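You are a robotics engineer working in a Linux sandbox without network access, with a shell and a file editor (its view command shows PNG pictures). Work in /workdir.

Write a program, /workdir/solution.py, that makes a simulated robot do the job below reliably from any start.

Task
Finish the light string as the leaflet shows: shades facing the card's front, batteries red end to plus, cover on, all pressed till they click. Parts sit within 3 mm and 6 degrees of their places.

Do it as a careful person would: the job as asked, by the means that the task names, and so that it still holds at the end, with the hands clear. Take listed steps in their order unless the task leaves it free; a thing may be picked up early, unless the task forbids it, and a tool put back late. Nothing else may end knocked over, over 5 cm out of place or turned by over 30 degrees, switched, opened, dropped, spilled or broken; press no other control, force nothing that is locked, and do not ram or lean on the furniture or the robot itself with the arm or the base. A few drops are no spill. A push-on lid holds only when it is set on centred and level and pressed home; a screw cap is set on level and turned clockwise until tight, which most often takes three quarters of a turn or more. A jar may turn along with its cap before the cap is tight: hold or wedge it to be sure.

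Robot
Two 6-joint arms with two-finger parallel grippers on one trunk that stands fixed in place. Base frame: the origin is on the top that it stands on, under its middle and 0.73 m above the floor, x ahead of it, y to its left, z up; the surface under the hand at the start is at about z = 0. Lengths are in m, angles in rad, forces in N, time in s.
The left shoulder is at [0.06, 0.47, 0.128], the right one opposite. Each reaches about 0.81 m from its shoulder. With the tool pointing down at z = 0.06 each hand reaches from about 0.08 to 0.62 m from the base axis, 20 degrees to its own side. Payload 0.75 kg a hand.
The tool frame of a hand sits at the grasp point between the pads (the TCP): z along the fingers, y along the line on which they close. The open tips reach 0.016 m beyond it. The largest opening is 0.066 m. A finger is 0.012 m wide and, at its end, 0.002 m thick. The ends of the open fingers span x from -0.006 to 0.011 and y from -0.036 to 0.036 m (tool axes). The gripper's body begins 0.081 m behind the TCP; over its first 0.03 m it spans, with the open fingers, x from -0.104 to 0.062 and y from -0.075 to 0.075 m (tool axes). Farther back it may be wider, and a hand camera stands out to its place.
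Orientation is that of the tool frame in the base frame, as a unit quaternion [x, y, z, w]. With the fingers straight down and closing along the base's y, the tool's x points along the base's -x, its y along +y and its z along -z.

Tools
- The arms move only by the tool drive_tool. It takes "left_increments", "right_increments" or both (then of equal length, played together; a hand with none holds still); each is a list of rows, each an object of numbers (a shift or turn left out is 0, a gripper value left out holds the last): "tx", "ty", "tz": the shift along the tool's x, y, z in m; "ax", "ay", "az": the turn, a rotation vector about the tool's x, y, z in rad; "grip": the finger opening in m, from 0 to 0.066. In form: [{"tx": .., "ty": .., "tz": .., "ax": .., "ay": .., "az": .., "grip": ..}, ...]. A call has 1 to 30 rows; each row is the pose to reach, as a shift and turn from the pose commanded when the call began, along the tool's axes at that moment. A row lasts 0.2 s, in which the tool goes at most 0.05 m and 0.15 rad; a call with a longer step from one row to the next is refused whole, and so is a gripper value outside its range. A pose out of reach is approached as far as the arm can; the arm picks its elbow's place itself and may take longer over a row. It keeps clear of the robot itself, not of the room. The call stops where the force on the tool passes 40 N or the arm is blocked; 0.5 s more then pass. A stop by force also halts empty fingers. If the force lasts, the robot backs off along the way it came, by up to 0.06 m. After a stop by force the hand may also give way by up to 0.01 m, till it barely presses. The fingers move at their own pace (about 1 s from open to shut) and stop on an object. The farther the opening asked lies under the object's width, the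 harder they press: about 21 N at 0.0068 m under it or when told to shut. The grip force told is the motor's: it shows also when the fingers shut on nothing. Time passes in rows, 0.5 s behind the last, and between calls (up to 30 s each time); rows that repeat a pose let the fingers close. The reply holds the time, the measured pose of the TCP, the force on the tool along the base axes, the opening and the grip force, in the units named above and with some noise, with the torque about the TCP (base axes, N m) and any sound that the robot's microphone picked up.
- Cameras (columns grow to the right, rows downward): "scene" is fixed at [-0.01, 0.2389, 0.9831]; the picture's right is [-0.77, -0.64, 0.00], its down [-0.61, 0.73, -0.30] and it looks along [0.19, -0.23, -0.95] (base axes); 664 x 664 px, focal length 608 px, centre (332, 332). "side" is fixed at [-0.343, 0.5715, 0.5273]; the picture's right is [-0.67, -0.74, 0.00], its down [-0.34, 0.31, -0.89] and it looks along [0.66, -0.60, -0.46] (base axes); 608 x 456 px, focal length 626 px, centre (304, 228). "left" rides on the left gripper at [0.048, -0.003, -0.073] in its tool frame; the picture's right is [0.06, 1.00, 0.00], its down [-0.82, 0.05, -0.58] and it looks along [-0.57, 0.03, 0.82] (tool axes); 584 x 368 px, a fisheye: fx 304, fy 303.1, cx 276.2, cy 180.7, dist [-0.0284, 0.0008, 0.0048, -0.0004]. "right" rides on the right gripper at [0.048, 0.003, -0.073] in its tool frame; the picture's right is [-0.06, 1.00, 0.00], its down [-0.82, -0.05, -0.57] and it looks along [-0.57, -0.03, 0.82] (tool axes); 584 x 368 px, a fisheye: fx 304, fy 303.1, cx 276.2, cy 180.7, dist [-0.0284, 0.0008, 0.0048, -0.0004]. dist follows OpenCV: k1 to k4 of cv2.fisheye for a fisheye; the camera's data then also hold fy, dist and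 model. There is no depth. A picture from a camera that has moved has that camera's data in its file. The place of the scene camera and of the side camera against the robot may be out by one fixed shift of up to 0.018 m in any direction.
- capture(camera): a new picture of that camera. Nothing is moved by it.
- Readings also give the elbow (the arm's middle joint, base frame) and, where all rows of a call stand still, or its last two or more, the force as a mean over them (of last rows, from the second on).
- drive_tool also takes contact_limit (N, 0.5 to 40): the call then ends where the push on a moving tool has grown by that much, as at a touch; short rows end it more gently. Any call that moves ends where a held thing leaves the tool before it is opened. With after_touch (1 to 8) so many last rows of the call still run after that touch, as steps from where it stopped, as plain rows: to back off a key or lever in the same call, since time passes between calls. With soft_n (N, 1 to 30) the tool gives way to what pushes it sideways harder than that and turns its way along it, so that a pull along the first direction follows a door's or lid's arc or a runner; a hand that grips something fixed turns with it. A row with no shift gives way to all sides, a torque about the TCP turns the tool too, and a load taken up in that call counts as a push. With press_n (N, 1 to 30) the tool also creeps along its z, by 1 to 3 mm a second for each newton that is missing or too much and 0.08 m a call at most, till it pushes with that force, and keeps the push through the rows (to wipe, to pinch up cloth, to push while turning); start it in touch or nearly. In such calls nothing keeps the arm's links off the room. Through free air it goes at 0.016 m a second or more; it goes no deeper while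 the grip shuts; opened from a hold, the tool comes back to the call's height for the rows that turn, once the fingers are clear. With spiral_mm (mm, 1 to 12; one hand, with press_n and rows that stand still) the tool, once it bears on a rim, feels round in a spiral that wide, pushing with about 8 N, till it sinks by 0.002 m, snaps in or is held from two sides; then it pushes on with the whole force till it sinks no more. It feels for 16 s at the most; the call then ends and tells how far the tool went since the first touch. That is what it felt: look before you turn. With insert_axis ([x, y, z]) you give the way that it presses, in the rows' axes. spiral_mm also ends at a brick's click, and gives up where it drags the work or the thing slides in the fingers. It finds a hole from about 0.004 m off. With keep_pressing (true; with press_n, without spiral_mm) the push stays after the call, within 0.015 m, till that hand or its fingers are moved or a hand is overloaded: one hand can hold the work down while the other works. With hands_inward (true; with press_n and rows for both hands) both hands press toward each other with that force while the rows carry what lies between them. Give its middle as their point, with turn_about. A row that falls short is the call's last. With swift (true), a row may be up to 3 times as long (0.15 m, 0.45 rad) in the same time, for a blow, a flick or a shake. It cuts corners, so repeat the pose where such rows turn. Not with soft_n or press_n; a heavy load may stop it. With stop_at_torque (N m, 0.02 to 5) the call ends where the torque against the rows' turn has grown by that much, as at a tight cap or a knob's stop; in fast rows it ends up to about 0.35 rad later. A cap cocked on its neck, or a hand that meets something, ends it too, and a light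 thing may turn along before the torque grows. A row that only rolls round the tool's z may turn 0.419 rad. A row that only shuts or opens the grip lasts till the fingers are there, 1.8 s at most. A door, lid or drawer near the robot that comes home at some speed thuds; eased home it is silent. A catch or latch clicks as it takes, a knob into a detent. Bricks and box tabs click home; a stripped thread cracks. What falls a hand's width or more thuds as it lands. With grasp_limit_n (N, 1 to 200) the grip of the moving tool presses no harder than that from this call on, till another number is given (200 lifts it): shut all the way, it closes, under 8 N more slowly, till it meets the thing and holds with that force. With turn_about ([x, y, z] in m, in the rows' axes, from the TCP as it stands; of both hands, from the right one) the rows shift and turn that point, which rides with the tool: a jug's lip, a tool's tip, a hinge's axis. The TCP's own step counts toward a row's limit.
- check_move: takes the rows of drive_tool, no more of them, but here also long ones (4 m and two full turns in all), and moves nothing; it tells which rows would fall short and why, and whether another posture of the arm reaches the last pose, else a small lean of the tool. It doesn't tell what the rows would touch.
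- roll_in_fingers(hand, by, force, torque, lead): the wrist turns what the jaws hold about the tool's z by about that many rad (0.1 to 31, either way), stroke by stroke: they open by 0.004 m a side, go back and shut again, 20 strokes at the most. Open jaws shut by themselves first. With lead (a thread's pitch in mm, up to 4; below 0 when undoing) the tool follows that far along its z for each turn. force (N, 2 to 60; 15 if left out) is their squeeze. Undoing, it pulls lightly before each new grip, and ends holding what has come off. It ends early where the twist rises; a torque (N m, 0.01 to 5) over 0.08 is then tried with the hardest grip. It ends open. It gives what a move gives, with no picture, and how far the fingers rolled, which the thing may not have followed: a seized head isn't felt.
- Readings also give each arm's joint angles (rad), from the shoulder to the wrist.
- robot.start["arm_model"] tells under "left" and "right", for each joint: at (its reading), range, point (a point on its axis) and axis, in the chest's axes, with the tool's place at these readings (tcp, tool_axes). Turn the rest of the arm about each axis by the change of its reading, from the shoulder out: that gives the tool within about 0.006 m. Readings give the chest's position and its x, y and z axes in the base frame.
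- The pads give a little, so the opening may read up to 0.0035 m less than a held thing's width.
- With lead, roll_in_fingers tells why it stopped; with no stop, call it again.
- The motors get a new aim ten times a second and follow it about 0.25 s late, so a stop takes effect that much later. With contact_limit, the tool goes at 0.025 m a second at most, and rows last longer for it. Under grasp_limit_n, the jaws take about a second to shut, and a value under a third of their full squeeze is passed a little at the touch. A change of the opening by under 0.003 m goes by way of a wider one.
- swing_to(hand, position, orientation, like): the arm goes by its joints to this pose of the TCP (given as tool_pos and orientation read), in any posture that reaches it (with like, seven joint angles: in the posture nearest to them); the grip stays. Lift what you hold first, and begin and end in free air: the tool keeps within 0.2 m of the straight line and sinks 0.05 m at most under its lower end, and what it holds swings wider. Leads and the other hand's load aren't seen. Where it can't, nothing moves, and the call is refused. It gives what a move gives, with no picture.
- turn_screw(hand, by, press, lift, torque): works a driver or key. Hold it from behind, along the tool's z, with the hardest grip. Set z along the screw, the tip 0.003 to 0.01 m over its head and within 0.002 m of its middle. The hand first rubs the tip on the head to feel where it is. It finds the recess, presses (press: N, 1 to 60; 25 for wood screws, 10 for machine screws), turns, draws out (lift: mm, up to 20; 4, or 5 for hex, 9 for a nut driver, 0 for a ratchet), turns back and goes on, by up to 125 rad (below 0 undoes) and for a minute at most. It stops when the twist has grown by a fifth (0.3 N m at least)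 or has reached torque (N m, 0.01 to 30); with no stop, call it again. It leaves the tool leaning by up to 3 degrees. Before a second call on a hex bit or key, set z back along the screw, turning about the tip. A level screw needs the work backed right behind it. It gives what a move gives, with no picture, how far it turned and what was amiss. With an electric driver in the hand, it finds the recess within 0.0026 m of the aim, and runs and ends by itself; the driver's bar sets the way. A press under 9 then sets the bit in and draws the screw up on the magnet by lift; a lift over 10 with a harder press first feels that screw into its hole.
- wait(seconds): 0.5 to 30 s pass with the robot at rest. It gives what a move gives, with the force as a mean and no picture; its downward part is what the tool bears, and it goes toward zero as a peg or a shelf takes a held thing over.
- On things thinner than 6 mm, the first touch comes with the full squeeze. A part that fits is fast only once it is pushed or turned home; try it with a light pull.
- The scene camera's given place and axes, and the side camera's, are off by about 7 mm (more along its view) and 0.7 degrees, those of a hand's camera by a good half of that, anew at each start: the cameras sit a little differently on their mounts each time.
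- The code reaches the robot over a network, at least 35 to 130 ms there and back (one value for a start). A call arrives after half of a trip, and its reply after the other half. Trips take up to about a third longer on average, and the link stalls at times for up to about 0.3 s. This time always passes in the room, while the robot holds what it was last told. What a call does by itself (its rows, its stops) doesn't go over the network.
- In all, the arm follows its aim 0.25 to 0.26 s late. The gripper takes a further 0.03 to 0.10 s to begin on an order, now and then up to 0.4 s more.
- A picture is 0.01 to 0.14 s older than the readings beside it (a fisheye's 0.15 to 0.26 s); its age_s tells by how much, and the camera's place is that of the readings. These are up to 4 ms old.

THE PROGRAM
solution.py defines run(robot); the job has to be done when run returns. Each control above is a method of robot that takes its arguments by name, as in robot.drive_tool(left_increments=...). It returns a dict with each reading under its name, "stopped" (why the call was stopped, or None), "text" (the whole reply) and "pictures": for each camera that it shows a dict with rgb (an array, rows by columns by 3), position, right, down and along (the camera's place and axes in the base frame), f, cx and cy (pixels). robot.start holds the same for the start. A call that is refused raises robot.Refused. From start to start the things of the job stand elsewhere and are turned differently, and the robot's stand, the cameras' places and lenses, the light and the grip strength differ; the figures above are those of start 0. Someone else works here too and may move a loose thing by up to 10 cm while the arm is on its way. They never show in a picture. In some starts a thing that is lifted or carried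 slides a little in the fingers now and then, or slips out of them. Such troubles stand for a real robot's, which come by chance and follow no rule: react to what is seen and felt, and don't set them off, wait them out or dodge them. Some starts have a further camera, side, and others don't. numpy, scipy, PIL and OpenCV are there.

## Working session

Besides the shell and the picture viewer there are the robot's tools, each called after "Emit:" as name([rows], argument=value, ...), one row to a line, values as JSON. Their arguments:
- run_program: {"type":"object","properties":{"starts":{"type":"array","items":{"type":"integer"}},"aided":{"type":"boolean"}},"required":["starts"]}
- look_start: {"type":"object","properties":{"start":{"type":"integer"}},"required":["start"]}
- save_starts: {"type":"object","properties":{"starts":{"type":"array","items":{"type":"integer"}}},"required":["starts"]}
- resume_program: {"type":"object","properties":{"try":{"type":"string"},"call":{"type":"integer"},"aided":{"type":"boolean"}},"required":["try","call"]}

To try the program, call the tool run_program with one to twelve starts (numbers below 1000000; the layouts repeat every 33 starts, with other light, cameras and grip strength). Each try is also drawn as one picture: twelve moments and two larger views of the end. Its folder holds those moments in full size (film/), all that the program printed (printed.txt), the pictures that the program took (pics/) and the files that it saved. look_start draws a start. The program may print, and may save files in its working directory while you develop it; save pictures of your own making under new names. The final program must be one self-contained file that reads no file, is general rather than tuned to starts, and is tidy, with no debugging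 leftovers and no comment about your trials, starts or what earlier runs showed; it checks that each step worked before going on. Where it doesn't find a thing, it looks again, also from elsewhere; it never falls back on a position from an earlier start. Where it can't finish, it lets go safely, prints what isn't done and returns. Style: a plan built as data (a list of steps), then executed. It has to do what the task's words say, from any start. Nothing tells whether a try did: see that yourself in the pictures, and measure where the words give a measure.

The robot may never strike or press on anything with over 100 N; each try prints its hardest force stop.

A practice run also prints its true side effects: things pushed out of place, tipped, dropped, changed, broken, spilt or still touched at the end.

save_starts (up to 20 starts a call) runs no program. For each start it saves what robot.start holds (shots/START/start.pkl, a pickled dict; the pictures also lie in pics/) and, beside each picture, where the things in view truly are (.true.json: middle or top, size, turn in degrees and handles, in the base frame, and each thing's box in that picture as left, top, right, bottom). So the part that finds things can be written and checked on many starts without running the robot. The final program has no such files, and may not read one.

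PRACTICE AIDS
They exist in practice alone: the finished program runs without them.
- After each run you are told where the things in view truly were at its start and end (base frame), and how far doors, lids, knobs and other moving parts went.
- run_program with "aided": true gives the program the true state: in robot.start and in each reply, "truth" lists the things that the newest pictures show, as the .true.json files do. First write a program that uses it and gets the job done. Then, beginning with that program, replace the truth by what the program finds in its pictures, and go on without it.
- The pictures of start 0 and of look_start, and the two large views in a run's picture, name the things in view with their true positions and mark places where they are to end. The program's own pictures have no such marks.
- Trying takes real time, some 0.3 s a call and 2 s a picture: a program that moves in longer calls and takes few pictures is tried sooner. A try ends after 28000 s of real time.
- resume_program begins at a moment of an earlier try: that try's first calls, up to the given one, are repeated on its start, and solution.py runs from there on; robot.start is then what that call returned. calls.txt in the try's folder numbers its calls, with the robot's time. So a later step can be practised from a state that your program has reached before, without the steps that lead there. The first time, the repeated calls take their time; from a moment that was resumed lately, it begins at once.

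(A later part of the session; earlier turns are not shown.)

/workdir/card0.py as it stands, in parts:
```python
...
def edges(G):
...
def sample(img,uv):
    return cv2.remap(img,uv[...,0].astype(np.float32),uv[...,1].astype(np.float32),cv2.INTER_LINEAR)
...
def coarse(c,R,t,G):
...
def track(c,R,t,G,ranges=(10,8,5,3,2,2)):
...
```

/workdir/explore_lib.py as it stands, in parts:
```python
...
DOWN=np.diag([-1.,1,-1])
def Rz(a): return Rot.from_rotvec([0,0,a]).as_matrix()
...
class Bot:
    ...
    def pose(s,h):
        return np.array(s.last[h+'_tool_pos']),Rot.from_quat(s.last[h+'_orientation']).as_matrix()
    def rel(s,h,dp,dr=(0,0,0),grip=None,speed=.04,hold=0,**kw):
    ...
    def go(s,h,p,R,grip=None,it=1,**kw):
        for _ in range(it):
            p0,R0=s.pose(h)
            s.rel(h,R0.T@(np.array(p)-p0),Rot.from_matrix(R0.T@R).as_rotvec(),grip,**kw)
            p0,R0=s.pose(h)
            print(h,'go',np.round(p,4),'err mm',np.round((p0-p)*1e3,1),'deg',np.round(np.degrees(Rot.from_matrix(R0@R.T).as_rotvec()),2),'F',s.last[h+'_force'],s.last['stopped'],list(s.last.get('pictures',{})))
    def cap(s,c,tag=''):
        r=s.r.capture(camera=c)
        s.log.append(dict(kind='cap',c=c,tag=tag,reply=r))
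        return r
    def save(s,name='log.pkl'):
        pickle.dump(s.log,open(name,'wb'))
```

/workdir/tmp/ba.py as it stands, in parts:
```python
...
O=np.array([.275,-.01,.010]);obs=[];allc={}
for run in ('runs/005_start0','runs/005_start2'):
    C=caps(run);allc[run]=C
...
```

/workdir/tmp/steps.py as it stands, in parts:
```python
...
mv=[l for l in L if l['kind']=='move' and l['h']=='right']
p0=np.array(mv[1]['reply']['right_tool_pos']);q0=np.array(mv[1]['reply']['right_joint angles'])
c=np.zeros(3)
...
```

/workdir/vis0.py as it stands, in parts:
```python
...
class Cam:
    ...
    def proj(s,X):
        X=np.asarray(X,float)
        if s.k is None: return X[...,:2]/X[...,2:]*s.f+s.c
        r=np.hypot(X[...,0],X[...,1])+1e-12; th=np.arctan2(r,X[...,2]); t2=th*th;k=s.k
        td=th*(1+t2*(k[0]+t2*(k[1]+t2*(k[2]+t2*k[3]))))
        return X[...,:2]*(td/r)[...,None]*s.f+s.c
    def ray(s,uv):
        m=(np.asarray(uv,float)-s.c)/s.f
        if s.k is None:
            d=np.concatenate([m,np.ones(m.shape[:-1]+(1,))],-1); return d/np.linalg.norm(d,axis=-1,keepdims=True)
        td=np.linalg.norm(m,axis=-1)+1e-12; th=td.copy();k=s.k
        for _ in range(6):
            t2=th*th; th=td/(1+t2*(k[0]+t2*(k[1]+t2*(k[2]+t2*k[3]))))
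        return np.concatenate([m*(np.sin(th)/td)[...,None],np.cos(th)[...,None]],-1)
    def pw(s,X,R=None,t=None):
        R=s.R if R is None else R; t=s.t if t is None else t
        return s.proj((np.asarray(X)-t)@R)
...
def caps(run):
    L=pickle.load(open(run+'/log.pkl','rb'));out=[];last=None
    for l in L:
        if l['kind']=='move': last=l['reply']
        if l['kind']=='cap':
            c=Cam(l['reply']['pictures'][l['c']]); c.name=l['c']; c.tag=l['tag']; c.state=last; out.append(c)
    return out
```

```bash
cd /workdir
cat > tmp/fitarm.py <<'E'
import sys; sys.path.insert(0,'.')
from card0 import *
O=np.array([.275,-.01,.010])
def axes(m,q):
    R=np.eye(3);t=np.zeros(3);A=[];P=[]
    for j in(0,1,3,4,5,6):
        a=R@np.array(m['axis'][j]);a/=np.linalg.norm(a);p=R@np.array(m['point'][j])+t
        A.append(a);P.append(p+[0,0,.128])
        Q=Rot.from_rotvec(a*(q[j]-m['at'][j])).as_matrix()
        R=Q@R;t=Q@(t-p)+p
    return np.array(A),np.array(P),R@np.array(m['tcp'])+t+[0,0,.128],R@np.array(m['tool_axes']).T
import os
if not os.path.exists('tmp/poses.pkl'):
  D={}
  for run in ('runs/005_start0','runs/005_start2'):
    C=caps(run);am=pickle.load(open(run+'/log.pkl','rb'))[-1]['reply']['arm_model']
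    for i,c in enumerate(C):
        if c.name in('scene','side'): continue
        R,t=coarse(c,c.R,c.t-O,G);R,t,good,q,n,e=track(c,R,t,G)
        if good.sum()>100: c.Rt=R;c.tt=t+O;c.obs=(good,q,n);D.setdefault((run,c.name),(am[c.name],[]))[1].append(c)
  pickle.dump(D,open('tmp/poses.pkl','wb'))
D=pickle.load(open('tmp/poses.pkl','rb'))
np.set_printoptions(suppress=True,linewidth=160,precision=2)
P_,_,_=edges(G)
for key,(m,cs) in D.items():
    h=key[1]
    for c in cs:
        c.p=np.array(c.state[h+'_tool_pos']);c.Q=Rot.from_quat(c.state[h+'_orientation']).as_matrix()
        c.A,c.P,pf,Rf=axes(m,c.state[h+'_joint angles'])
    print(key,'fk err',(pf-c.p)*1e3,'cam in tool',c.Q.T@(c.t-c.p)*1e3)
    def fi(x):
        out=[]
        for k,c in enumerate(cs):
            y=x[4+6*k:10+6*k];good,q,n=c.obs
            f0,c0=c.f,c.c;c.f=f0+x[:2];c.c=c0+x[2:4]
            out.append(((c.pw(P_[good]+O,Rot.from_rotvec(y[:3]).as_matrix()@c.Rt,c.tt+y[3:])-q[good])*n[good]).sum(1));c.f,c.c=f0,c0
        return np.concatenate(out)
    r=least_squares(fi,np.zeros(4+6*len(cs)),loss='cauchy',f_scale=.3,x_scale='jac',max_nfev=8);print(' intr',cs[0].f,cs[0].c,r.x[:4],np.median(abs(fi(r.x*0))),np.median(abs(r.fun)))
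    for mode in('const','joints'):
        def f(x):
            out=[]
            for c in cs:
                if mode=='const': w=x[:3];v=x[3:6]+np.cross(w,c.t-c.p)
                else: w=x[:6]@c.A;v=x[:6]@np.cross(c.A,c.t-c.P)+x[12:15]
                w=w+c.Q@x[6:9];v=v+c.Q@x[9:12]
                out.append(np.r_[(Rot.from_matrix(c.Rt@c.R.T).as_rotvec()-w)*57.3*2,(c.tt-c.t-v)*1e3])
            return np.r_[np.concatenate(out),x[:6]*10,x[6:9]*50,x[9:]*100]
        r=least_squares(f,np.zeros(15));e=r.fun[:6*len(cs)].reshape(-1,6)/[2,2,2,1,1,1]
        print(' ',mode,np.degrees(r.x[:3]),np.degrees(r.x[3:6]) if mode=='joints' else r.x[3:6]*1e3,'mount',np.degrees(r.x[6:9]),r.x[9:12]*1e3,r.x[12:]*1e3,'\n     rms',e.std(0),'max',abs(e).max(0))
E
python3 tmp/fitarm.py
```

```text
('runs/005_start0', 'right') fk err [0.14 0.41 0.1 ] cam in tool [ 48.34   1.83 -72.26]
 intr [304.  303.1] [276.2 180.7] [-0.41 -0.84  0.73 -0.4 ] 0.09718480297728224 0.0958772155544017
  const [-0.29 -0.06  3.67] [-0.34  0.62 -4.75] mount [-0.2   0.28 -0.17] [-3.14  2.92  1.1 ] [0. 0. 0.] 
     rms [0.07 0.13 0.09 0.32 0.46 0.44] max [0.18 0.29 0.29 0.69 1.26 1.24]
  joints [ 0.14 -0.07  0.21] [-0.2   0.08 -3.45] mount [-0.18  0.29 -0.17] [-3.16  2.91  3.03] [ 0.61  1.57 -2.3 ] 
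     rms [0.07 0.12 0.09 0.32 0.44 0.45] max [0.18 0.24 0.29 0.64 1.33 1.25]
('runs/005_start0', 'left') fk err [ 0.11  0.34 -0.29] cam in tool [ 47.92  -3.22 -73.81]
 intr [304.  303.1] [276.2 180.7] [-0.58 -1.09  0.04 -0.37] 0.11087977637250589 0.10670803112760652
  const [-1.96  0.62  0.45] [-2.29 -3.45  1.13] mount [-0.26 -0.24 -0.05] [ 3.43 -2.02 -0.29] [0. 0. 0.] 
     rms [0.11 0.19 0.22 0.59 0.53 0.4 ] max [0.22 0.43 0.4  1.37 0.92 1.17]
  joints [-0.73  0.18 -0.34] [ 1.64 -1.06 -0.73] mount [-0.11 -0.31  0.03] [ 3.39 -1.82 -0.42] [-5.11  1.19  0.6 ] 
     rms [0.07 0.1  0.09 0.21 0.27 0.42] max [0.17 0.23 0.21 0.44 0.65 1.15]
('runs/005_start2', 'right') fk err [-0.12  0.   -0.04] cam in tool [ 47.51   2.05 -72.42]
 intr [304.  303.1] [276.2 180.7] [-0.32 -0.74  0.5  -0.26] 0.10117355658951474 0.0987330599424307
  const [-1.97 -0.2  -0.34] [ 2.59 -4.6   4.59] mount [ 0.   -0.18  0.02] [8.02 2.15 1.9 ] [0. 0. 0.] 
     rms [0.08 0.13 0.09 0.36 0.56 0.34] max [0.19 0.35 0.23 0.79 1.42 1.02]
  joints [0.31 0.1  0.23] [-1.22  1.2   1.08] mount [ 0.08 -0.15  0.03] [ 7.98  2.07 -1.07] [3.84 1.13 3.51] 
     rms [0.06 0.04 0.04 0.36 0.51 0.3 ] max [0.2  0.11 0.08 0.82 1.17 1.05]
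('runs/005_start2', 'left') fk err [-0.05  0.09 -0.47] cam in tool [ 47.45  -3.18 -73.42]
 intr [304.  303.1] [276.2 180.7] [-1.62 -2.27 -0.55 -0.75] 0.1981544926336187 0.1935731681268141
  const [-1.14 -0.48  0.95] [-1.73 -3.9   0.1 ] mount [-0.04 -0.34 -0.11] [ 8.67 -0.29  0.14] [0. 0. 0.] 
     rms [0.08 0.15 0.12 0.8  0.84 0.76] max [0.13 0.32 0.29 1.73 1.67 1.71]
  joints [-0.24  0.29 -1.22] [ 0.22 -0.22  0.71] mount [ 0.02 -0.41 -0.04] [ 8.49 -0.47  2.43] [-6.41  1.71 -1.61] 
     rms [0.09 0.15 0.1  0.62 0.54 0.74] max [0.17 0.41 0.26 1.35 1.04 2.01]
```

```bash
cd /workdir; cat explore_lib.py > solution.py; cat >> solution.py <<'E'
def run(robot):
    b=Bot(robot)
    b.go('left',[.25,.35,.2],DOWN)
    b.go('right',[.20,-.22,.16],DOWN)
    b.go('right',[.12,-.12,.16],Rz(.3)@DOWN)
    for h in('left','right'):
        for g in(.066,.05,.036,.022,.008,0):
            b.rel(h,[0,0,0],grip=g,hold=5); b.cap(h,'fing')
        b.rel(h,[0,0,0],grip=.066,hold=5)
    # views of the ghost, pumpkin, cover, cauldron from round about
    def orbit(h,c,yaws,z=.075,back=0.0):
        for y in yaws:
            R=Rz(y)@DOWN
            b.go(h,np.array([c[0],c[1],z])+back*R[:,0],R); b.cap(h,'orbit')
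    b.go('right',[.17,-.234,.12],DOWN)
    orbit('right',(.17,-.234),(0,.7,1.4,0,-.7,-1.4),back=.02)
    b.go('right',[.4,-.254,.12],DOWN)
    orbit('right',(.412,-.254),(0,-.8,0,.8),back=.02)
    b.go('right',[.3,-.35,.2],DOWN)
    b.go('left',[.231,.269,.12],DOWN)
    orbit('left',(.231,.269),(0,-.8,-1.66,-2.4),back=.02)
    b.go('left',[.312,.223,.12],DOWN)
    orbit('left',(.312,.223),(0,.7,1.4,2.1,0,-1,-2),z=.06,back=.03)
    b.go('left',[.25,.35,.2],DOWN)
    b.log.append(dict(kind='start',reply=robot.start))
    b.save()
E
```

```text
(no output)
```

Emit:
run_program(starts=[0])

```text
start 0: the program ran to its end; ended at 90 s after 77 calls; force stops 0; side effects: none; picture: runs/006_start0/film.png
truly, at the start (base frame, m): pumpkin shade middle [0.231, 0.269, 0.02], turned 175.0 degrees; ghost shade middle [0.17, -0.234, 0.022], turned -85.0 degrees; cauldron shade middle [0.157, 0.301, 0.017], turned -120.0 degrees; pumpkin shade middle [0.412, -0.254, 0.02], turned -137.0 degrees; ghost shade middle [0.374, 0.323, 0.022], turned 52.0 degrees; cauldron shade middle [0.312, 0.223, 0.017], turned -76.0 degrees; battery middle [0.287, -0.287, 0.011], turned -90.0 degrees; battery middle [0.327, -0.287, 0.011], turned -90.0 degrees; battery cover middle [0.151, -0.359, 0.011], turned -103.0 degrees; light string card middle [0.275, -0.01, 0.024], turned -90.0 degrees; leaflet middle [0.528, 0.077, 0.133], turned -86.0 degrees; ball of twine middle [0.274, 0.428, 0.036], turned -111.0 degrees
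truly, at the end (base frame, m): pumpkin shade middle [0.231, 0.269, 0.02], turned 175.0 degrees; ghost shade middle [0.17, -0.234, 0.022], turned -85.0 degrees; cauldron shade middle [0.157, 0.301, 0.017], turned -120.0 degrees; pumpkin shade middle [0.412, -0.254, 0.02], turned -137.0 degrees; ghost shade middle [0.374, 0.323, 0.022], turned 52.0 degrees; cauldron shade middle [0.312, 0.223, 0.017], turned -76.0 degrees; battery middle [0.287, -0.287, 0.011], turned -90.0 degrees; battery middle [0.327, -0.287, 0.011], turned -90.0 degrees; battery cover middle [0.151, -0.359, 0.011], turned -103.0 degrees; ball of twine middle [0.274, 0.428, 0.036], turned -111.0 degrees; light string card middle [0.275, -0.01, 0.024], turned -90.0 degrees; leaflet middle [0.528, 0.077, 0.133], turned -86.0 degrees
 [-1.5 -0.9 -1. ] deg [-0.54  0.29 -0.03] F [-0.2, 2.6, -0.6] None []
right go [ 0.15  -0.234  0.075] err mm [ 1.8 -4.5  0.4] deg [0.   0.   0.34] F [0.2, -2.7, 0.0] None []
right go [ 0.1547 -0.2211  0.075 ] err mm [ 0.2 -0.3  0. ] deg [-0.04 -0.11 -0.39] F [0.1, -3.9, -1.0] None []
right go [ 0.1666 -0.2143  0.075 ] err mm [-2.6  1.2  0.3] deg [-0.01  0.16  0.93] F [-1.4, -2.6, -0.5] None []
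right go [ 0.4   -0.254  0.12 ] err mm [-3.4 -1.2 -1.9] deg [ 0.57  0.46 -1.15] F [-5.0, -1.7, -0.2] None []
right go [ 0.392 -0.254  0.075] err mm [6.5 0.2 6.1] deg [ 0.46 -0.69 -0.34] F [0.2, -0.3, 1.8] None []
right go [ 0.3981 -0.2397  0.075 ] err mm [-3.2 -3.3 -5.1] deg [-0.52  0.84  1.06] F [-4.3, -3.3, 0.1] None []
right go [ 0.392 -0.254  0.075] err mm [-1.   6.2 -4.4] deg [-0.23  0.23 -0.34] F [2.2, 2.7, -1.4] None []
right go [ 0.3981 -0.2683  0.075 ] err mm [0.4 0.9 0.4] deg [ 0.11  0.04 -0.3 ] F [5.4, 3.3, -0.8] None []
right go [ 0.3  -0.35  0.2 ] err mm [ 1.3 -1.   1.6] deg [ 0.46 -0.8   1.03] F [3.8, 2.6, 1.8] None []
left go [0.231 0.269 0.12 ] err mm [ 2.5 -0.3  4. ] deg [-0.34 -0.46  0.11] F [0.6, -0.3, 2.0] None []
left go [0.211 0.269 0.075] err mm [ 0.4 -0.8  0.5] deg [ 0.   -0.11  0.23] F [1.8, 0.1, 2.7] None []
left go [0.2171 0.2833 0.075 ] err mm [-3.  -0.7 -4.5] deg [0.63 0.6  0.19] F [2.1, -3.6, 0.0] None []
left go [0.2328 0.2889 0.075 ] err mm [-2.8  3.6 -1.4] deg [0.18 0.32 0.01] F [-2.2, 2.3, -1.8] None []
left go [0.2457 0.2825 0.075 ] err mm [ 0.4 -0.1  1. ] deg [-0.21 -0.08 -0.04] F [-3.5, 2.5, -1.3] None []
left go [0.312 0.223 0.12 ] err mm [-0.3 -0.1 -0.2] deg [ 0.11  0.   -1.03] F [-3.0, 2.8, -1.6] None []
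left go [0.282 0.223 0.06 ] err mm [ 6.7 -1.9  5.8] deg [-0.46 -0.46  0.8 ] F [1.0, 0.1, 2.7] None []
left go [0.2891 0.2037 0.06  ] err mm [-3.4  3.5 -5.4] deg [ 0.61  0.34 -0.23] F [-2.2, 3.1, -0.4] None []
left go [0.3069 0.1934 0.06  ] err mm [-2.4 -2.5  0. ] deg [ 0.    0.   -0.51] F [-3.7, 2.9, -0.9] None []
left go [0.3271 0.1971 0.06  ] err mm [-1.3  0.2  0.4] deg [-0.06 -0.1  -0.07] F [-3.2, 3.6, 0.1] None []
left go [0.282 0.223 0.06 ] err mm [ 6.4 -1.  -1.7] deg [0.34 0.46 1.49] F [4.2, -2.9, -0.5] None []
left go [0.2958 0.2482 0.06  ] err mm [-2.7 -2.4 -0.6] deg [-0.26  0.01 -0.35] F [2.4, -3.7, -0.8] None []
left go [0.3245 0.2503 0.06  ] err mm [-3.6  2.4  1.6] deg [-0.19 -0.12 -0.22] F [-2.6, 0.9, -0.7] None []
left go [0.25 0.35 0.2 ] err mm [ 0.5 -0.9 -4.5] deg [ 0.23  0.34 -0.8 ] F [-0.5, -0.1, -3.9] None []
```

```bash
cd /workdir; python3 - <<'E'
from vis0 import *
C=caps('runs/006_start0')
def view(c,X,half=.035,n=240):
    # virtual pinhole view centred on X
    d=c.R.T@(np.array(X)-c.t);dist=np.linalg.norm(d);z=d/dist;x=np.cross([0,1,0],z);x/=np.linalg.norm(x);y=np.cross(z,x)
    s=np.linspace(half,-half,n)/dist;U,V=np.meshgrid(s,s)
    uv=c.proj(z+U[...,None]*x+V[...,None]*y).astype(np.float32)
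    return cv2.remap(c.rgb,uv[...,0],uv[...,1],cv2.INTER_CUBIC)
O=[c for c in C if c.tag=='orbit']
X=[(.17,-.234,.022)]*6+[(.412,-.254,.02)]*4+[(.231,.269,.02)]*4+[(.312,.223,.017)]*7
v=[view(c,x) for c,x in zip(O,X)]
cv2.imwrite('tmp/a.png',np.vstack([np.hstack(v[i:i+7]) for i in(0,7,14)])[...,::-1])
F=[c for c in C if c.tag=='fing']
print([c.state[c.name+'_gripper_width'] for c in F])
g=lambda im:(255*(im/255.)**.6).astype(np.uint8)
cv2.imwrite('tmp/b.png',np.vstack([np.hstack([g(F[i].rgb) for i in r]) for r in((0,2,5),(6,9,11))])[...,::-1])
E
```

```text
[0.0661, 0.0498, 0.0361, 0.0221, 0.0079, 0.0, 0.0664, 0.05, 0.036, 0.0219, 0.0083, 0.0]
```

View /workdir/tmp/a.png

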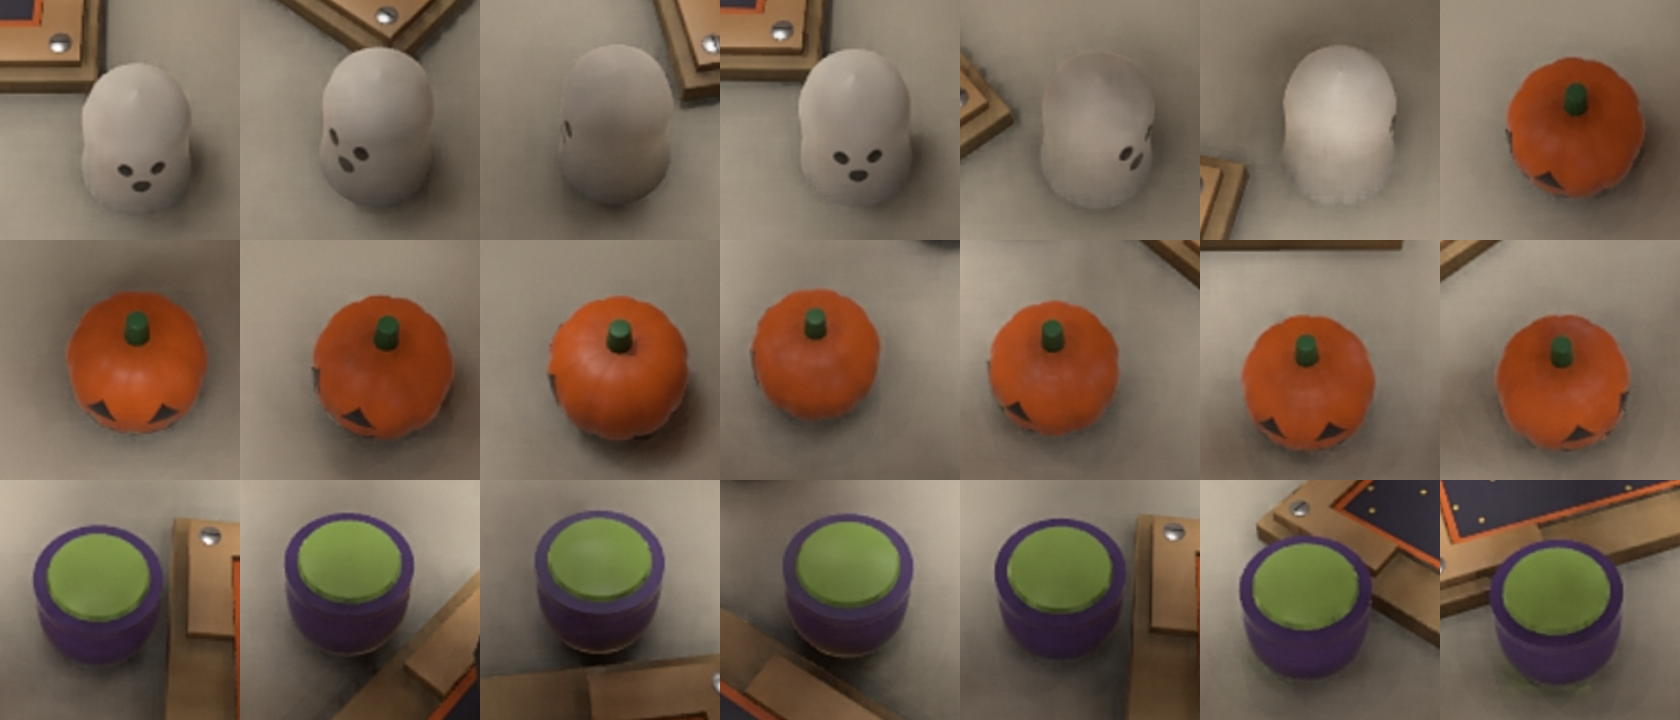

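View /workdir/tmp/b.png

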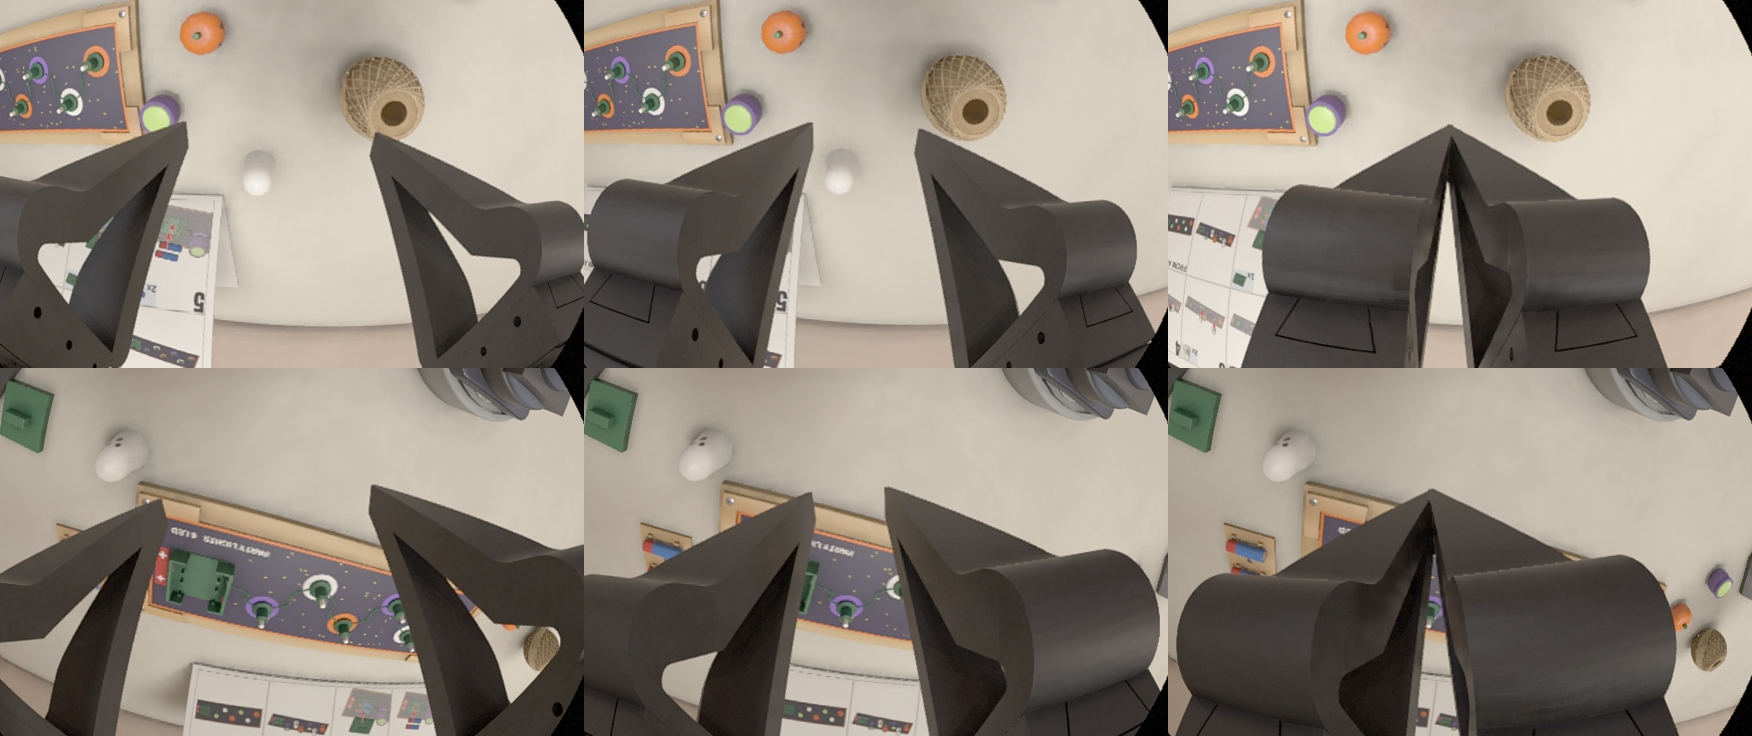

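```bash
cd /workdir
python3 - <<'E'
from vis0 import *
C=caps('runs/006_start0')
F=[c for c in C if c.tag=='fing']
g=lambda im:(255*(im/255.)**.55).astype(np.uint8)
rows=[]
for i,(u0,u1) in((0,(130,440)),(1,(130,440)),(4,(130,440))):
    im=cv2.resize(g(F[i].rgb[105:195,u0:u1]),None,fx=5,fy=5,interpolation=cv2.INTER_CUBIC);rows.append(im)
cv2.imwrite('tmp/a.png',np.vstack(rows)[...,::-1])
E
```

```text
(no output)
```

View /workdir/tmp/a.png

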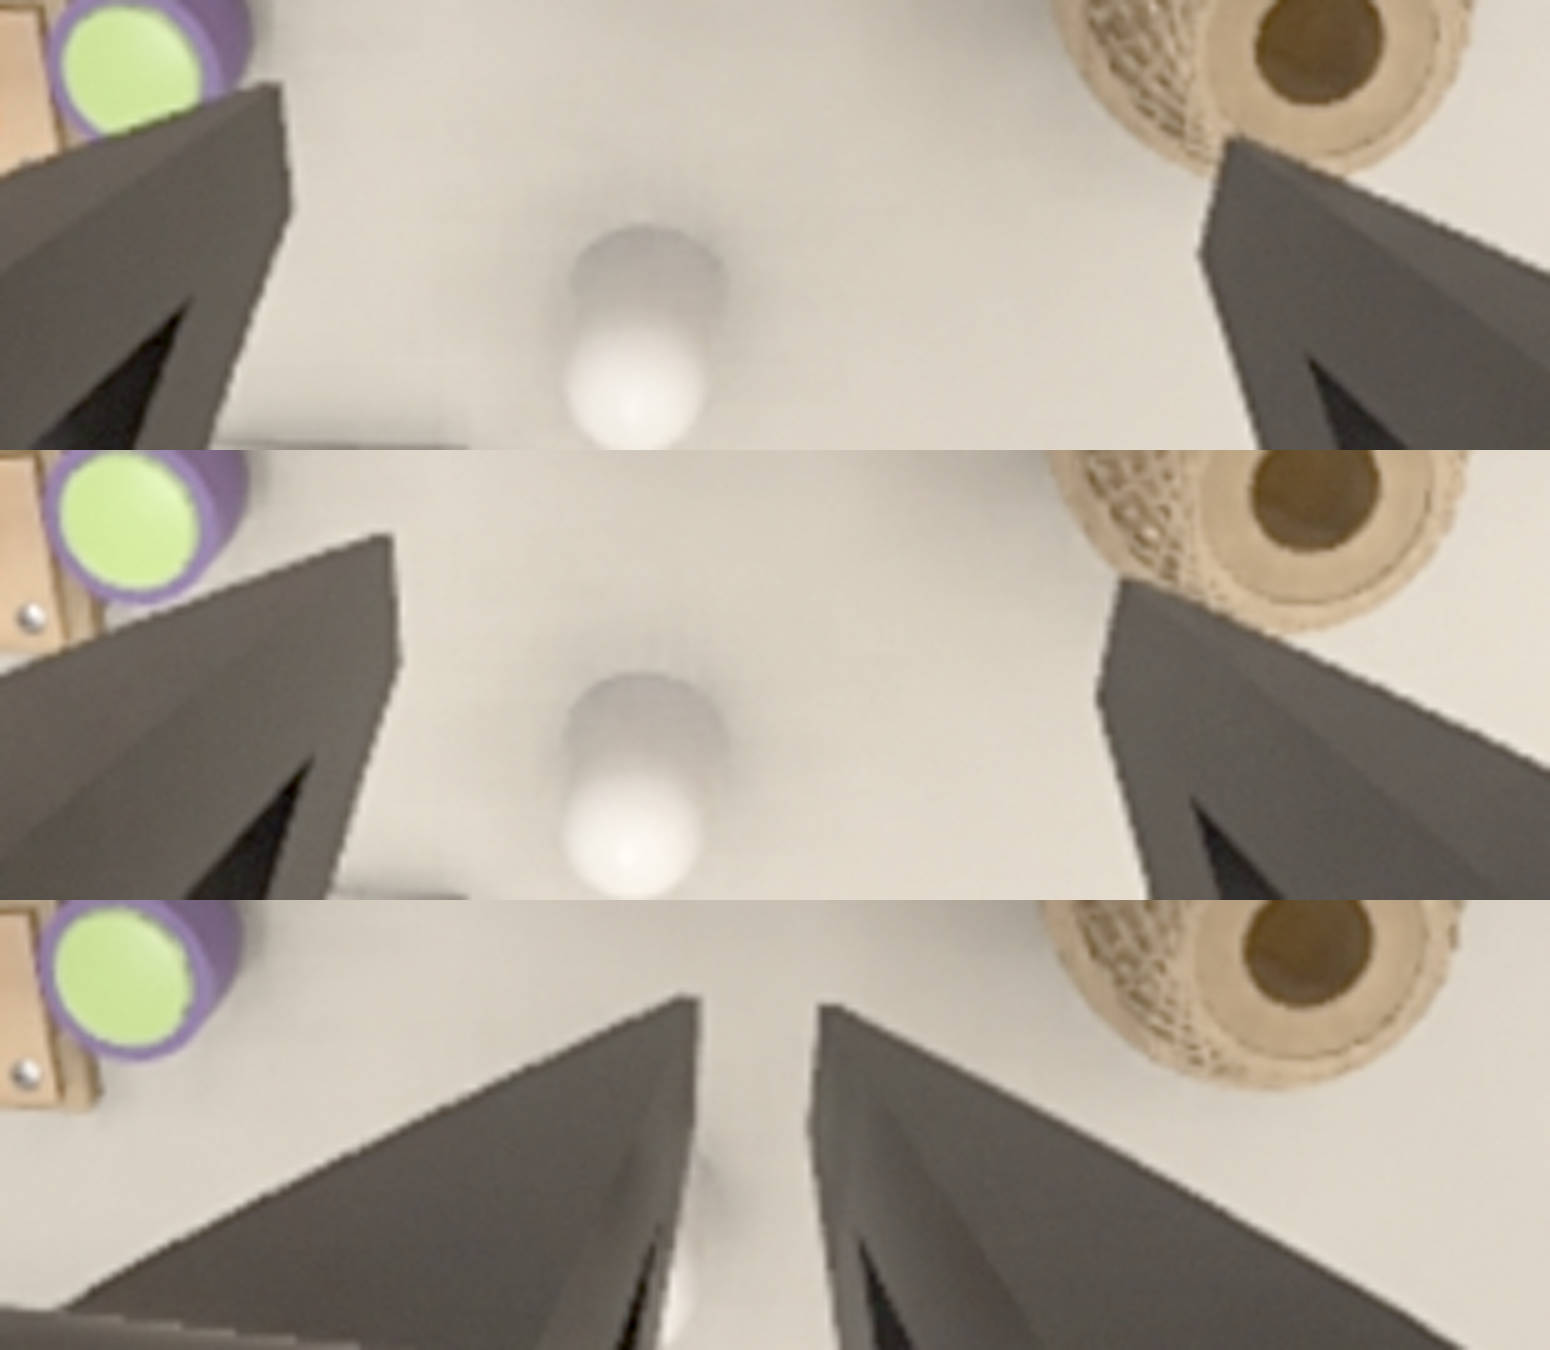

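```bash
cd /workdir; cat > tmp/fing.py <<'E'
import sys; sys.path.insert(0,'.')
from card0 import *
np.set_printoptions(suppress=True,linewidth=160,precision=2)
def mount(d,h):
    c=Cam(d['pictures'][h]);Q=Rot.from_quat(d[h+'_orientation']).as_matrix();p=np.array(d[h+'_tool_pos'])
    return Q.T@c.R,Q.T@(c.t-p)
S=[pickle.load(open(f'shots/{i}/start.pkl','rb')) for i in range(40)]
for i in range(5):
    for h in('left','right'):
        R,t=mount(S[i],h);c=Cam(S[i]['pictures'][h]);print(i,h,t*1e3,R[:,2],R[:,0],c.f,c.c,c.rgb.shape)
# manual init
c=Cam(S[0]['pictures']['left']);R,t=mount(S[0],'left')
def px(x,y): return [x/5+130-.4,y/5+105-.4]
def tri(obs):
    A=np.zeros((3,3));b=np.zeros(3)
    for uv,dy in obs:
        d=R@c.ray(uv);M=np.eye(3)-np.outer(d,d);A+=M;b+=M@(t-[0,dy,0])
    return np.linalg.solve(A,b)
print('A',tri([(px(280,84),-.033),(px(1226,137),.033),(px(391,535-450),-.0249),(px(1120,577-450),.0249),(px(700,997-900),-.004),(px(819,1005-900),.004)])*1e3)
print('B',tri([(px(292,210),-.033),(px(1200,255),.033),(px(401,662-450),-.0249),(px(1097,697-450),.0249),(px(695,1123-900),-.004),(px(808,1130-900),.004)])*1e3)
for uv,y in((px(210,447),-.033),(px(1260,447),.033),([127,355],-.033),([420,355],.033)):
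    d=R@c.ray(uv);tt=t+[0,-.002,0];print('C',(tt+d*(y-tt[1])/d[1])*1e3)
E
python3 tmp/fing.py
```

```text
0 left [ 48.22  -3.2  -73.69] [-0.58  0.04  0.82] [ 0.06  1.   -0.  ] [304.  303.1] [276.2 180.7] (368, 584, 3)
0 right [ 47.09   1.92 -72.  ] [-0.57 -0.03  0.82] [-0.06  1.   -0.  ] [304.  303.1] [276.2 180.7] (368, 584, 3)
1 left [ 47.08  -2.86 -73.59] [-0.57  0.04  0.82] [ 0.06  1.   -0.  ] [304.  303.1] [276.2 180.7] (368, 584, 3)
1 right [ 47.94   3.97 -72.3 ] [-0.57 -0.03  0.82] [-0.06  1.   -0.  ] [304.  303.1] [276.2 180.7] (368, 584, 3)
2 left [ 47.91  -3.16 -73.5 ] [-0.58  0.03  0.82] [0.06 1.   0.  ] [304.  303.1] [276.2 180.7] (368, 584, 3)
2 right [ 47.15   2.61 -72.49] [-0.57 -0.03  0.82] [-0.06  1.   -0.  ] [304.  303.1] [276.2 180.7] (368, 584, 3)
3 left [ 47.41  -2.65 -73.4 ] [-0.57  0.04  0.82] [ 0.06  1.   -0.  ] [304.  303.1] [276.2 180.7] (368, 584, 3)
3 right [ 48.81   3.2  -72.43] [-0.57 -0.03  0.82] [-0.06  1.   -0.  ] [304.  303.1] [276.2 180.7] (368, 584, 3)
4 left [ 47.17  -2.91 -73.39] [-0.57  0.04  0.82] [ 0.06  1.   -0.  ] [304.  303.1] [276.2 180.7] (368, 584, 3)
4 right [ 47.89   3.89 -72.22] [-0.57 -0.03  0.82] [-0.06  1.   -0.  ] [304.  303.1] [276.2 180.7] (368, 584, 3)
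A [ 5.75  1.2  19.29]
B [-4.04  1.33 19.29]
C [ -6.58 -33.    -5.43]
C [-8.34 33.    1.85]
C [-12.47 -33.   -53.98]
C [-16.6   33.   -51.03]
```

```bash
cd /workdir; cat > tmp/fing.py <<'E'
import sys; sys.path.insert(0,'.')
from card0 import *
np.set_printoptions(suppress=True,linewidth=160,precision=2)
def mount(d,h):
    c=Cam(d['pictures'][h]);Q=Rot.from_quat(d[h+'_orientation']).as_matrix();p=np.array(d[h+'_tool_pos'])
    return Q.T@c.R,Q.T@(c.t-p)
S=[pickle.load(open(f'shots/{i}/start.pkl','rb')) for i in range(40)]
MR={};MT={}
for h in('left','right'):
    m=[mount(s,h) for s in S];Rm=Rot.from_matrix([a for a,b in m]).mean();MR[h]=Rm.as_matrix();MT[h]=np.mean([b for a,b in m],0)
    print(h,np.round(Rm.as_rotvec(),4).tolist(),MT[h]*1e3,np.std([b for a,b in m],0)*1e3,np.degrees((Rm.inv()*Rot.from_matrix([a for a,b in m])).as_rotvec().std(0)))
    for run in('runs/005_start0','runs/005_start2'):
        v=[];w=[]
        for c in caps(run):
            if c.name==h:
                Q=Rot.from_quat(c.state[h+'_orientation']).as_matrix();v.append(Q.T@(c.t-c.state[h+'_tool_pos']));w.append((Rm.inv()*Rot.from_matrix(Q.T@c.R)).as_rotvec())
        print('  ',np.mean(v,0)*1e3,np.std(v,0)*1e3,np.degrees(np.mean(w,0)),np.degrees(np.std(w,0)))
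print(set((float(s['pictures'][h]['f']),s['pictures'][h]['rgb'].shape) for s in S for h in('left','right')))
# model: near tip xa, far tip xb, tip z, far-edge slope, outer edge start y, its direction
def lines(m,w):
    xa,xb,zt,sl,ya,dx,dy=m;P=[];T=[]
    for s in(-1,1):
        for a,b,n in(([xa-.0012,0,zt],[xb+.0012,0,zt],6),([xb-sl*.002,0,zt-.002],[xb-sl*.045,0,zt-.045],14),([xa+dx*.002,ya+dy*.002,zt-.002],[xa+dx*.02,ya+dy*.02,zt-.02],14)):
            a=np.array(a);b=np.array(b);p=a+np.linspace(0,1,n)[:,None]*(b-a)
            P.append((p+[0,w/2,0])*[1,s,1]);T.append(np.tile((b-a)*[1,s,1]/np.linalg.norm(b-a),(n,1)))
    return np.vstack(P),np.vstack(T)
SG=np.concatenate([np.full(n,s*k) for s in(-1,1) for n,k in((6,1),(14,1),(14,-1))])
def normals(c,R,t,P,T):
    u=c.pw(P,R,t);tu=c.pw(P+T*1e-4,R,t)-u;n=np.stack([-tu[:,1],tu[:,0]],1)*SG[:,None];return u,n/np.linalg.norm(n,axis=1,keepdims=True)
def fit(c,h,w,m,t=None):
    R=MR[h];P,T=lines(m,w);V=np.log(c.rgb.astype(np.float32).max(-1)+15)
    if t is None:
        u,n=normals(c,R,MT[h],P,T)
        g=np.arange(-.014,.0141,.001);D=np.stack(np.meshgrid(g,g,g),-1).reshape(-1,3)
        U=c.proj((P[None]-MT[h]-D[:,None])@R);Vb=cv2.GaussianBlur(V,(0,0),1.2)
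        sc=(sample(Vb,U+2.5*n)-sample(Vb,U-2.5*n)).clip(-.3,.7).mean(1);t=MT[h]+D[sc.argmax()]
    for rng in(5,3,2):
        u,n=normals(c,R,t,P,T);s=np.arange(-rng,rng+.01,.25)
        pr=sample(c.rgb.astype(np.float32).max(-1),u[:,None]+s[None,:,None]*n[:,None]);g=pr[:,4:]-pr[:,:-4];j=g.argmax(1);i=np.arange(len(j))
        good=(g[i,j]>12)&(j>0)&(j<g.shape[1]-1)
        wt=(g-.5*g[i,j][:,None]).clip(0);off=(wt@s[2:-2])/(wt.sum(1)+1e-6);q=u+n*off[:,None]
        r=least_squares(lambda x:((c.pw(P[good],R,x)-q[good])*n[good]).sum(1),t,loss='cauchy',f_scale=rng/4,x_scale=1e-3);t=r.x
    return t,good,q,n,np.median(abs(r.fun))
m=np.array([.005,-.0048,.016,.15,.001,.15,.55])
c=Cam(S[0]['pictures']['left'])
# init outer edge direction from stereo-free search
best=[]
for dy in(.3,.4,.5,.6,.7):
  for dx in(.05,.15,.25):
    m[5:]=dx,dy;t,good,q,n,e=fit(c,'left',.0661,m);best.append((good.sum()-20*e,dx,dy))
m[5:]=max(best)[1:];print(m)
F=[c for c in caps('runs/006_start0') if c.tag=='fing']
items=[(Cam(s['pictures'][h]),h,s[h+'_gripper_width'],(i,h)) for i,s in enumerate(S) for h in('left','right')]+[(c,c.name,c.state[c.name+'_gripper_width'],(0,c.name)) for c in F if c.state[c.name+'_gripper_width']>.015]
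keys=sorted(set(k for *_,k in items))
from scipy.sparse import lil_matrix
for it in range(2):
    res=[fit(c,h,w,m) for c,h,w,k in items]
    T0={k:r[0] for r,(*_,k) in zip(res,items)}
    def f(x):
        out=[]
        for (c,h,w,k),(t,good,q,n,e) in zip(items,res):
            y=x[7+6*keys.index(k):][:6];P,_=lines(x[:7],w)
            out.append(((c.pw(P[good],Rot.from_rotvec(y[:3]).as_matrix()@MR[h],MT[h]+y[3:])-q[good])*n[good]).sum(1))
        return np.r_[np.concatenate(out),(x[7:].reshape(-1,6)/[.005,.005,.005,.005,.005,.005]).ravel()*.3]
    x0=np.r_[m,np.concatenate([np.r_[0,0,0,T0[k]-MT[k[1]]] for k in keys])]
    sp=lil_matrix((len(f(x0)),len(x0)));a=0
    for (*_,k),r in zip(items,res):
        b=a+r[1].sum();sp[a:b,:7]=1;j=7+6*keys.index(k);sp[a:b,j:j+6]=1;a=b
    for j in range(7,len(x0)): sp[a+j-7,j]=1
    r=least_squares(f,x0,loss='soft_l1',f_scale=.3,x_scale='jac',jac_sparsity=sp,max_nfev=25);m=r.x[:7]
    Y=r.x[7:].reshape(-1,6)
    print('model',m*1e3,'res',np.median(abs(r.fun[:a])),'good',np.percentile([x[1].sum() for x in res],[0,10,50]),'e',np.percentile([x[4] for x in res],[50,90,100]))
    print(' mean',Y.mean(0)*1e3,'std',Y.std(0)*1e3,'max',abs(Y).max(0)*1e3)
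for k in((0,'right'),(0,'left'),(2,'right'),(2,'left')): print(k,Y[keys.index(k)]*1e3)
E
time python3 tmp/fing.py
```

```text
left [-0.4905, -0.4617, 1.4595] [ 47.75  -3.   -73.5 ] [0.5  0.35 0.36] [0.05 0.07 0.06]
   [ 48.26  -3.12 -73.68] [0.32 0.28 0.26] [-0.05  0.   -0.01] [0.08 0.05 0.05]
   [ 47.96  -3.14 -73.56] [0.25 0.27 0.16] [-0.04 -0.    0.05] [0.06 0.04 0.05]
right [-0.4694, -0.4976, 1.5745] [ 47.6    2.96 -72.23] [0.67 0.72 0.26] [0.05 0.05 0.06]
   [ 47.4    2.09 -72.13] [0.59 0.54 0.18] [-0.05  0.01 -0.03] [0.08 0.06 0.06]
   [ 47.25   2.5  -72.39] [0.35 0.5  0.14] [-0.05 -0.02  0.04] [0.06 0.05 0.06]
{(304.0, (368, 584, 3))}
[ 0.01 -0.    0.02  0.15  0.    0.25  0.3 ]
model [  8.15  -1.74  16.76 163.86   1.79 233.43 322.05] res 0.09192935918443029 good [43.  53.7 61. ] e [0.28 0.4  0.56]
 mean [ 0.04 -0.01  0.4  -0.41 -0.22 -0.02] std [7.63 6.54 4.62 3.11 2.05 4.14] max [23.54 20.41 15.01  9.    4.97 10.43]
model [  8.14  -1.64  16.75 167.57   2.13 237.71 304.84] res 0.09364217445634282 good [43. 55. 65.] e [0.24 0.38 0.51]
 mean [-0.45 -0.38  0.33 -0.3  -0.26  0.06] std [7.96 8.27 4.63 2.95 2.03 4.18] max [17.61 22.04 13.14  8.43  4.73 10.37]
(0, 'right') [-9.85  4.57  3.19 -2.89  2.36  4.3 ]
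(0, 'left') [ 6.12  7.59  3.31  2.4  -0.61 -3.8 ]
(2, 'right') [-7.27 16.13 -3.8   6.15  0.45 -6.07]
(2, 'left') [ 5.17 13.01  4.01  6.29  0.39 -1.96]
real	0m33.283s
user	0m31.929s
sys	0m2.521s
```

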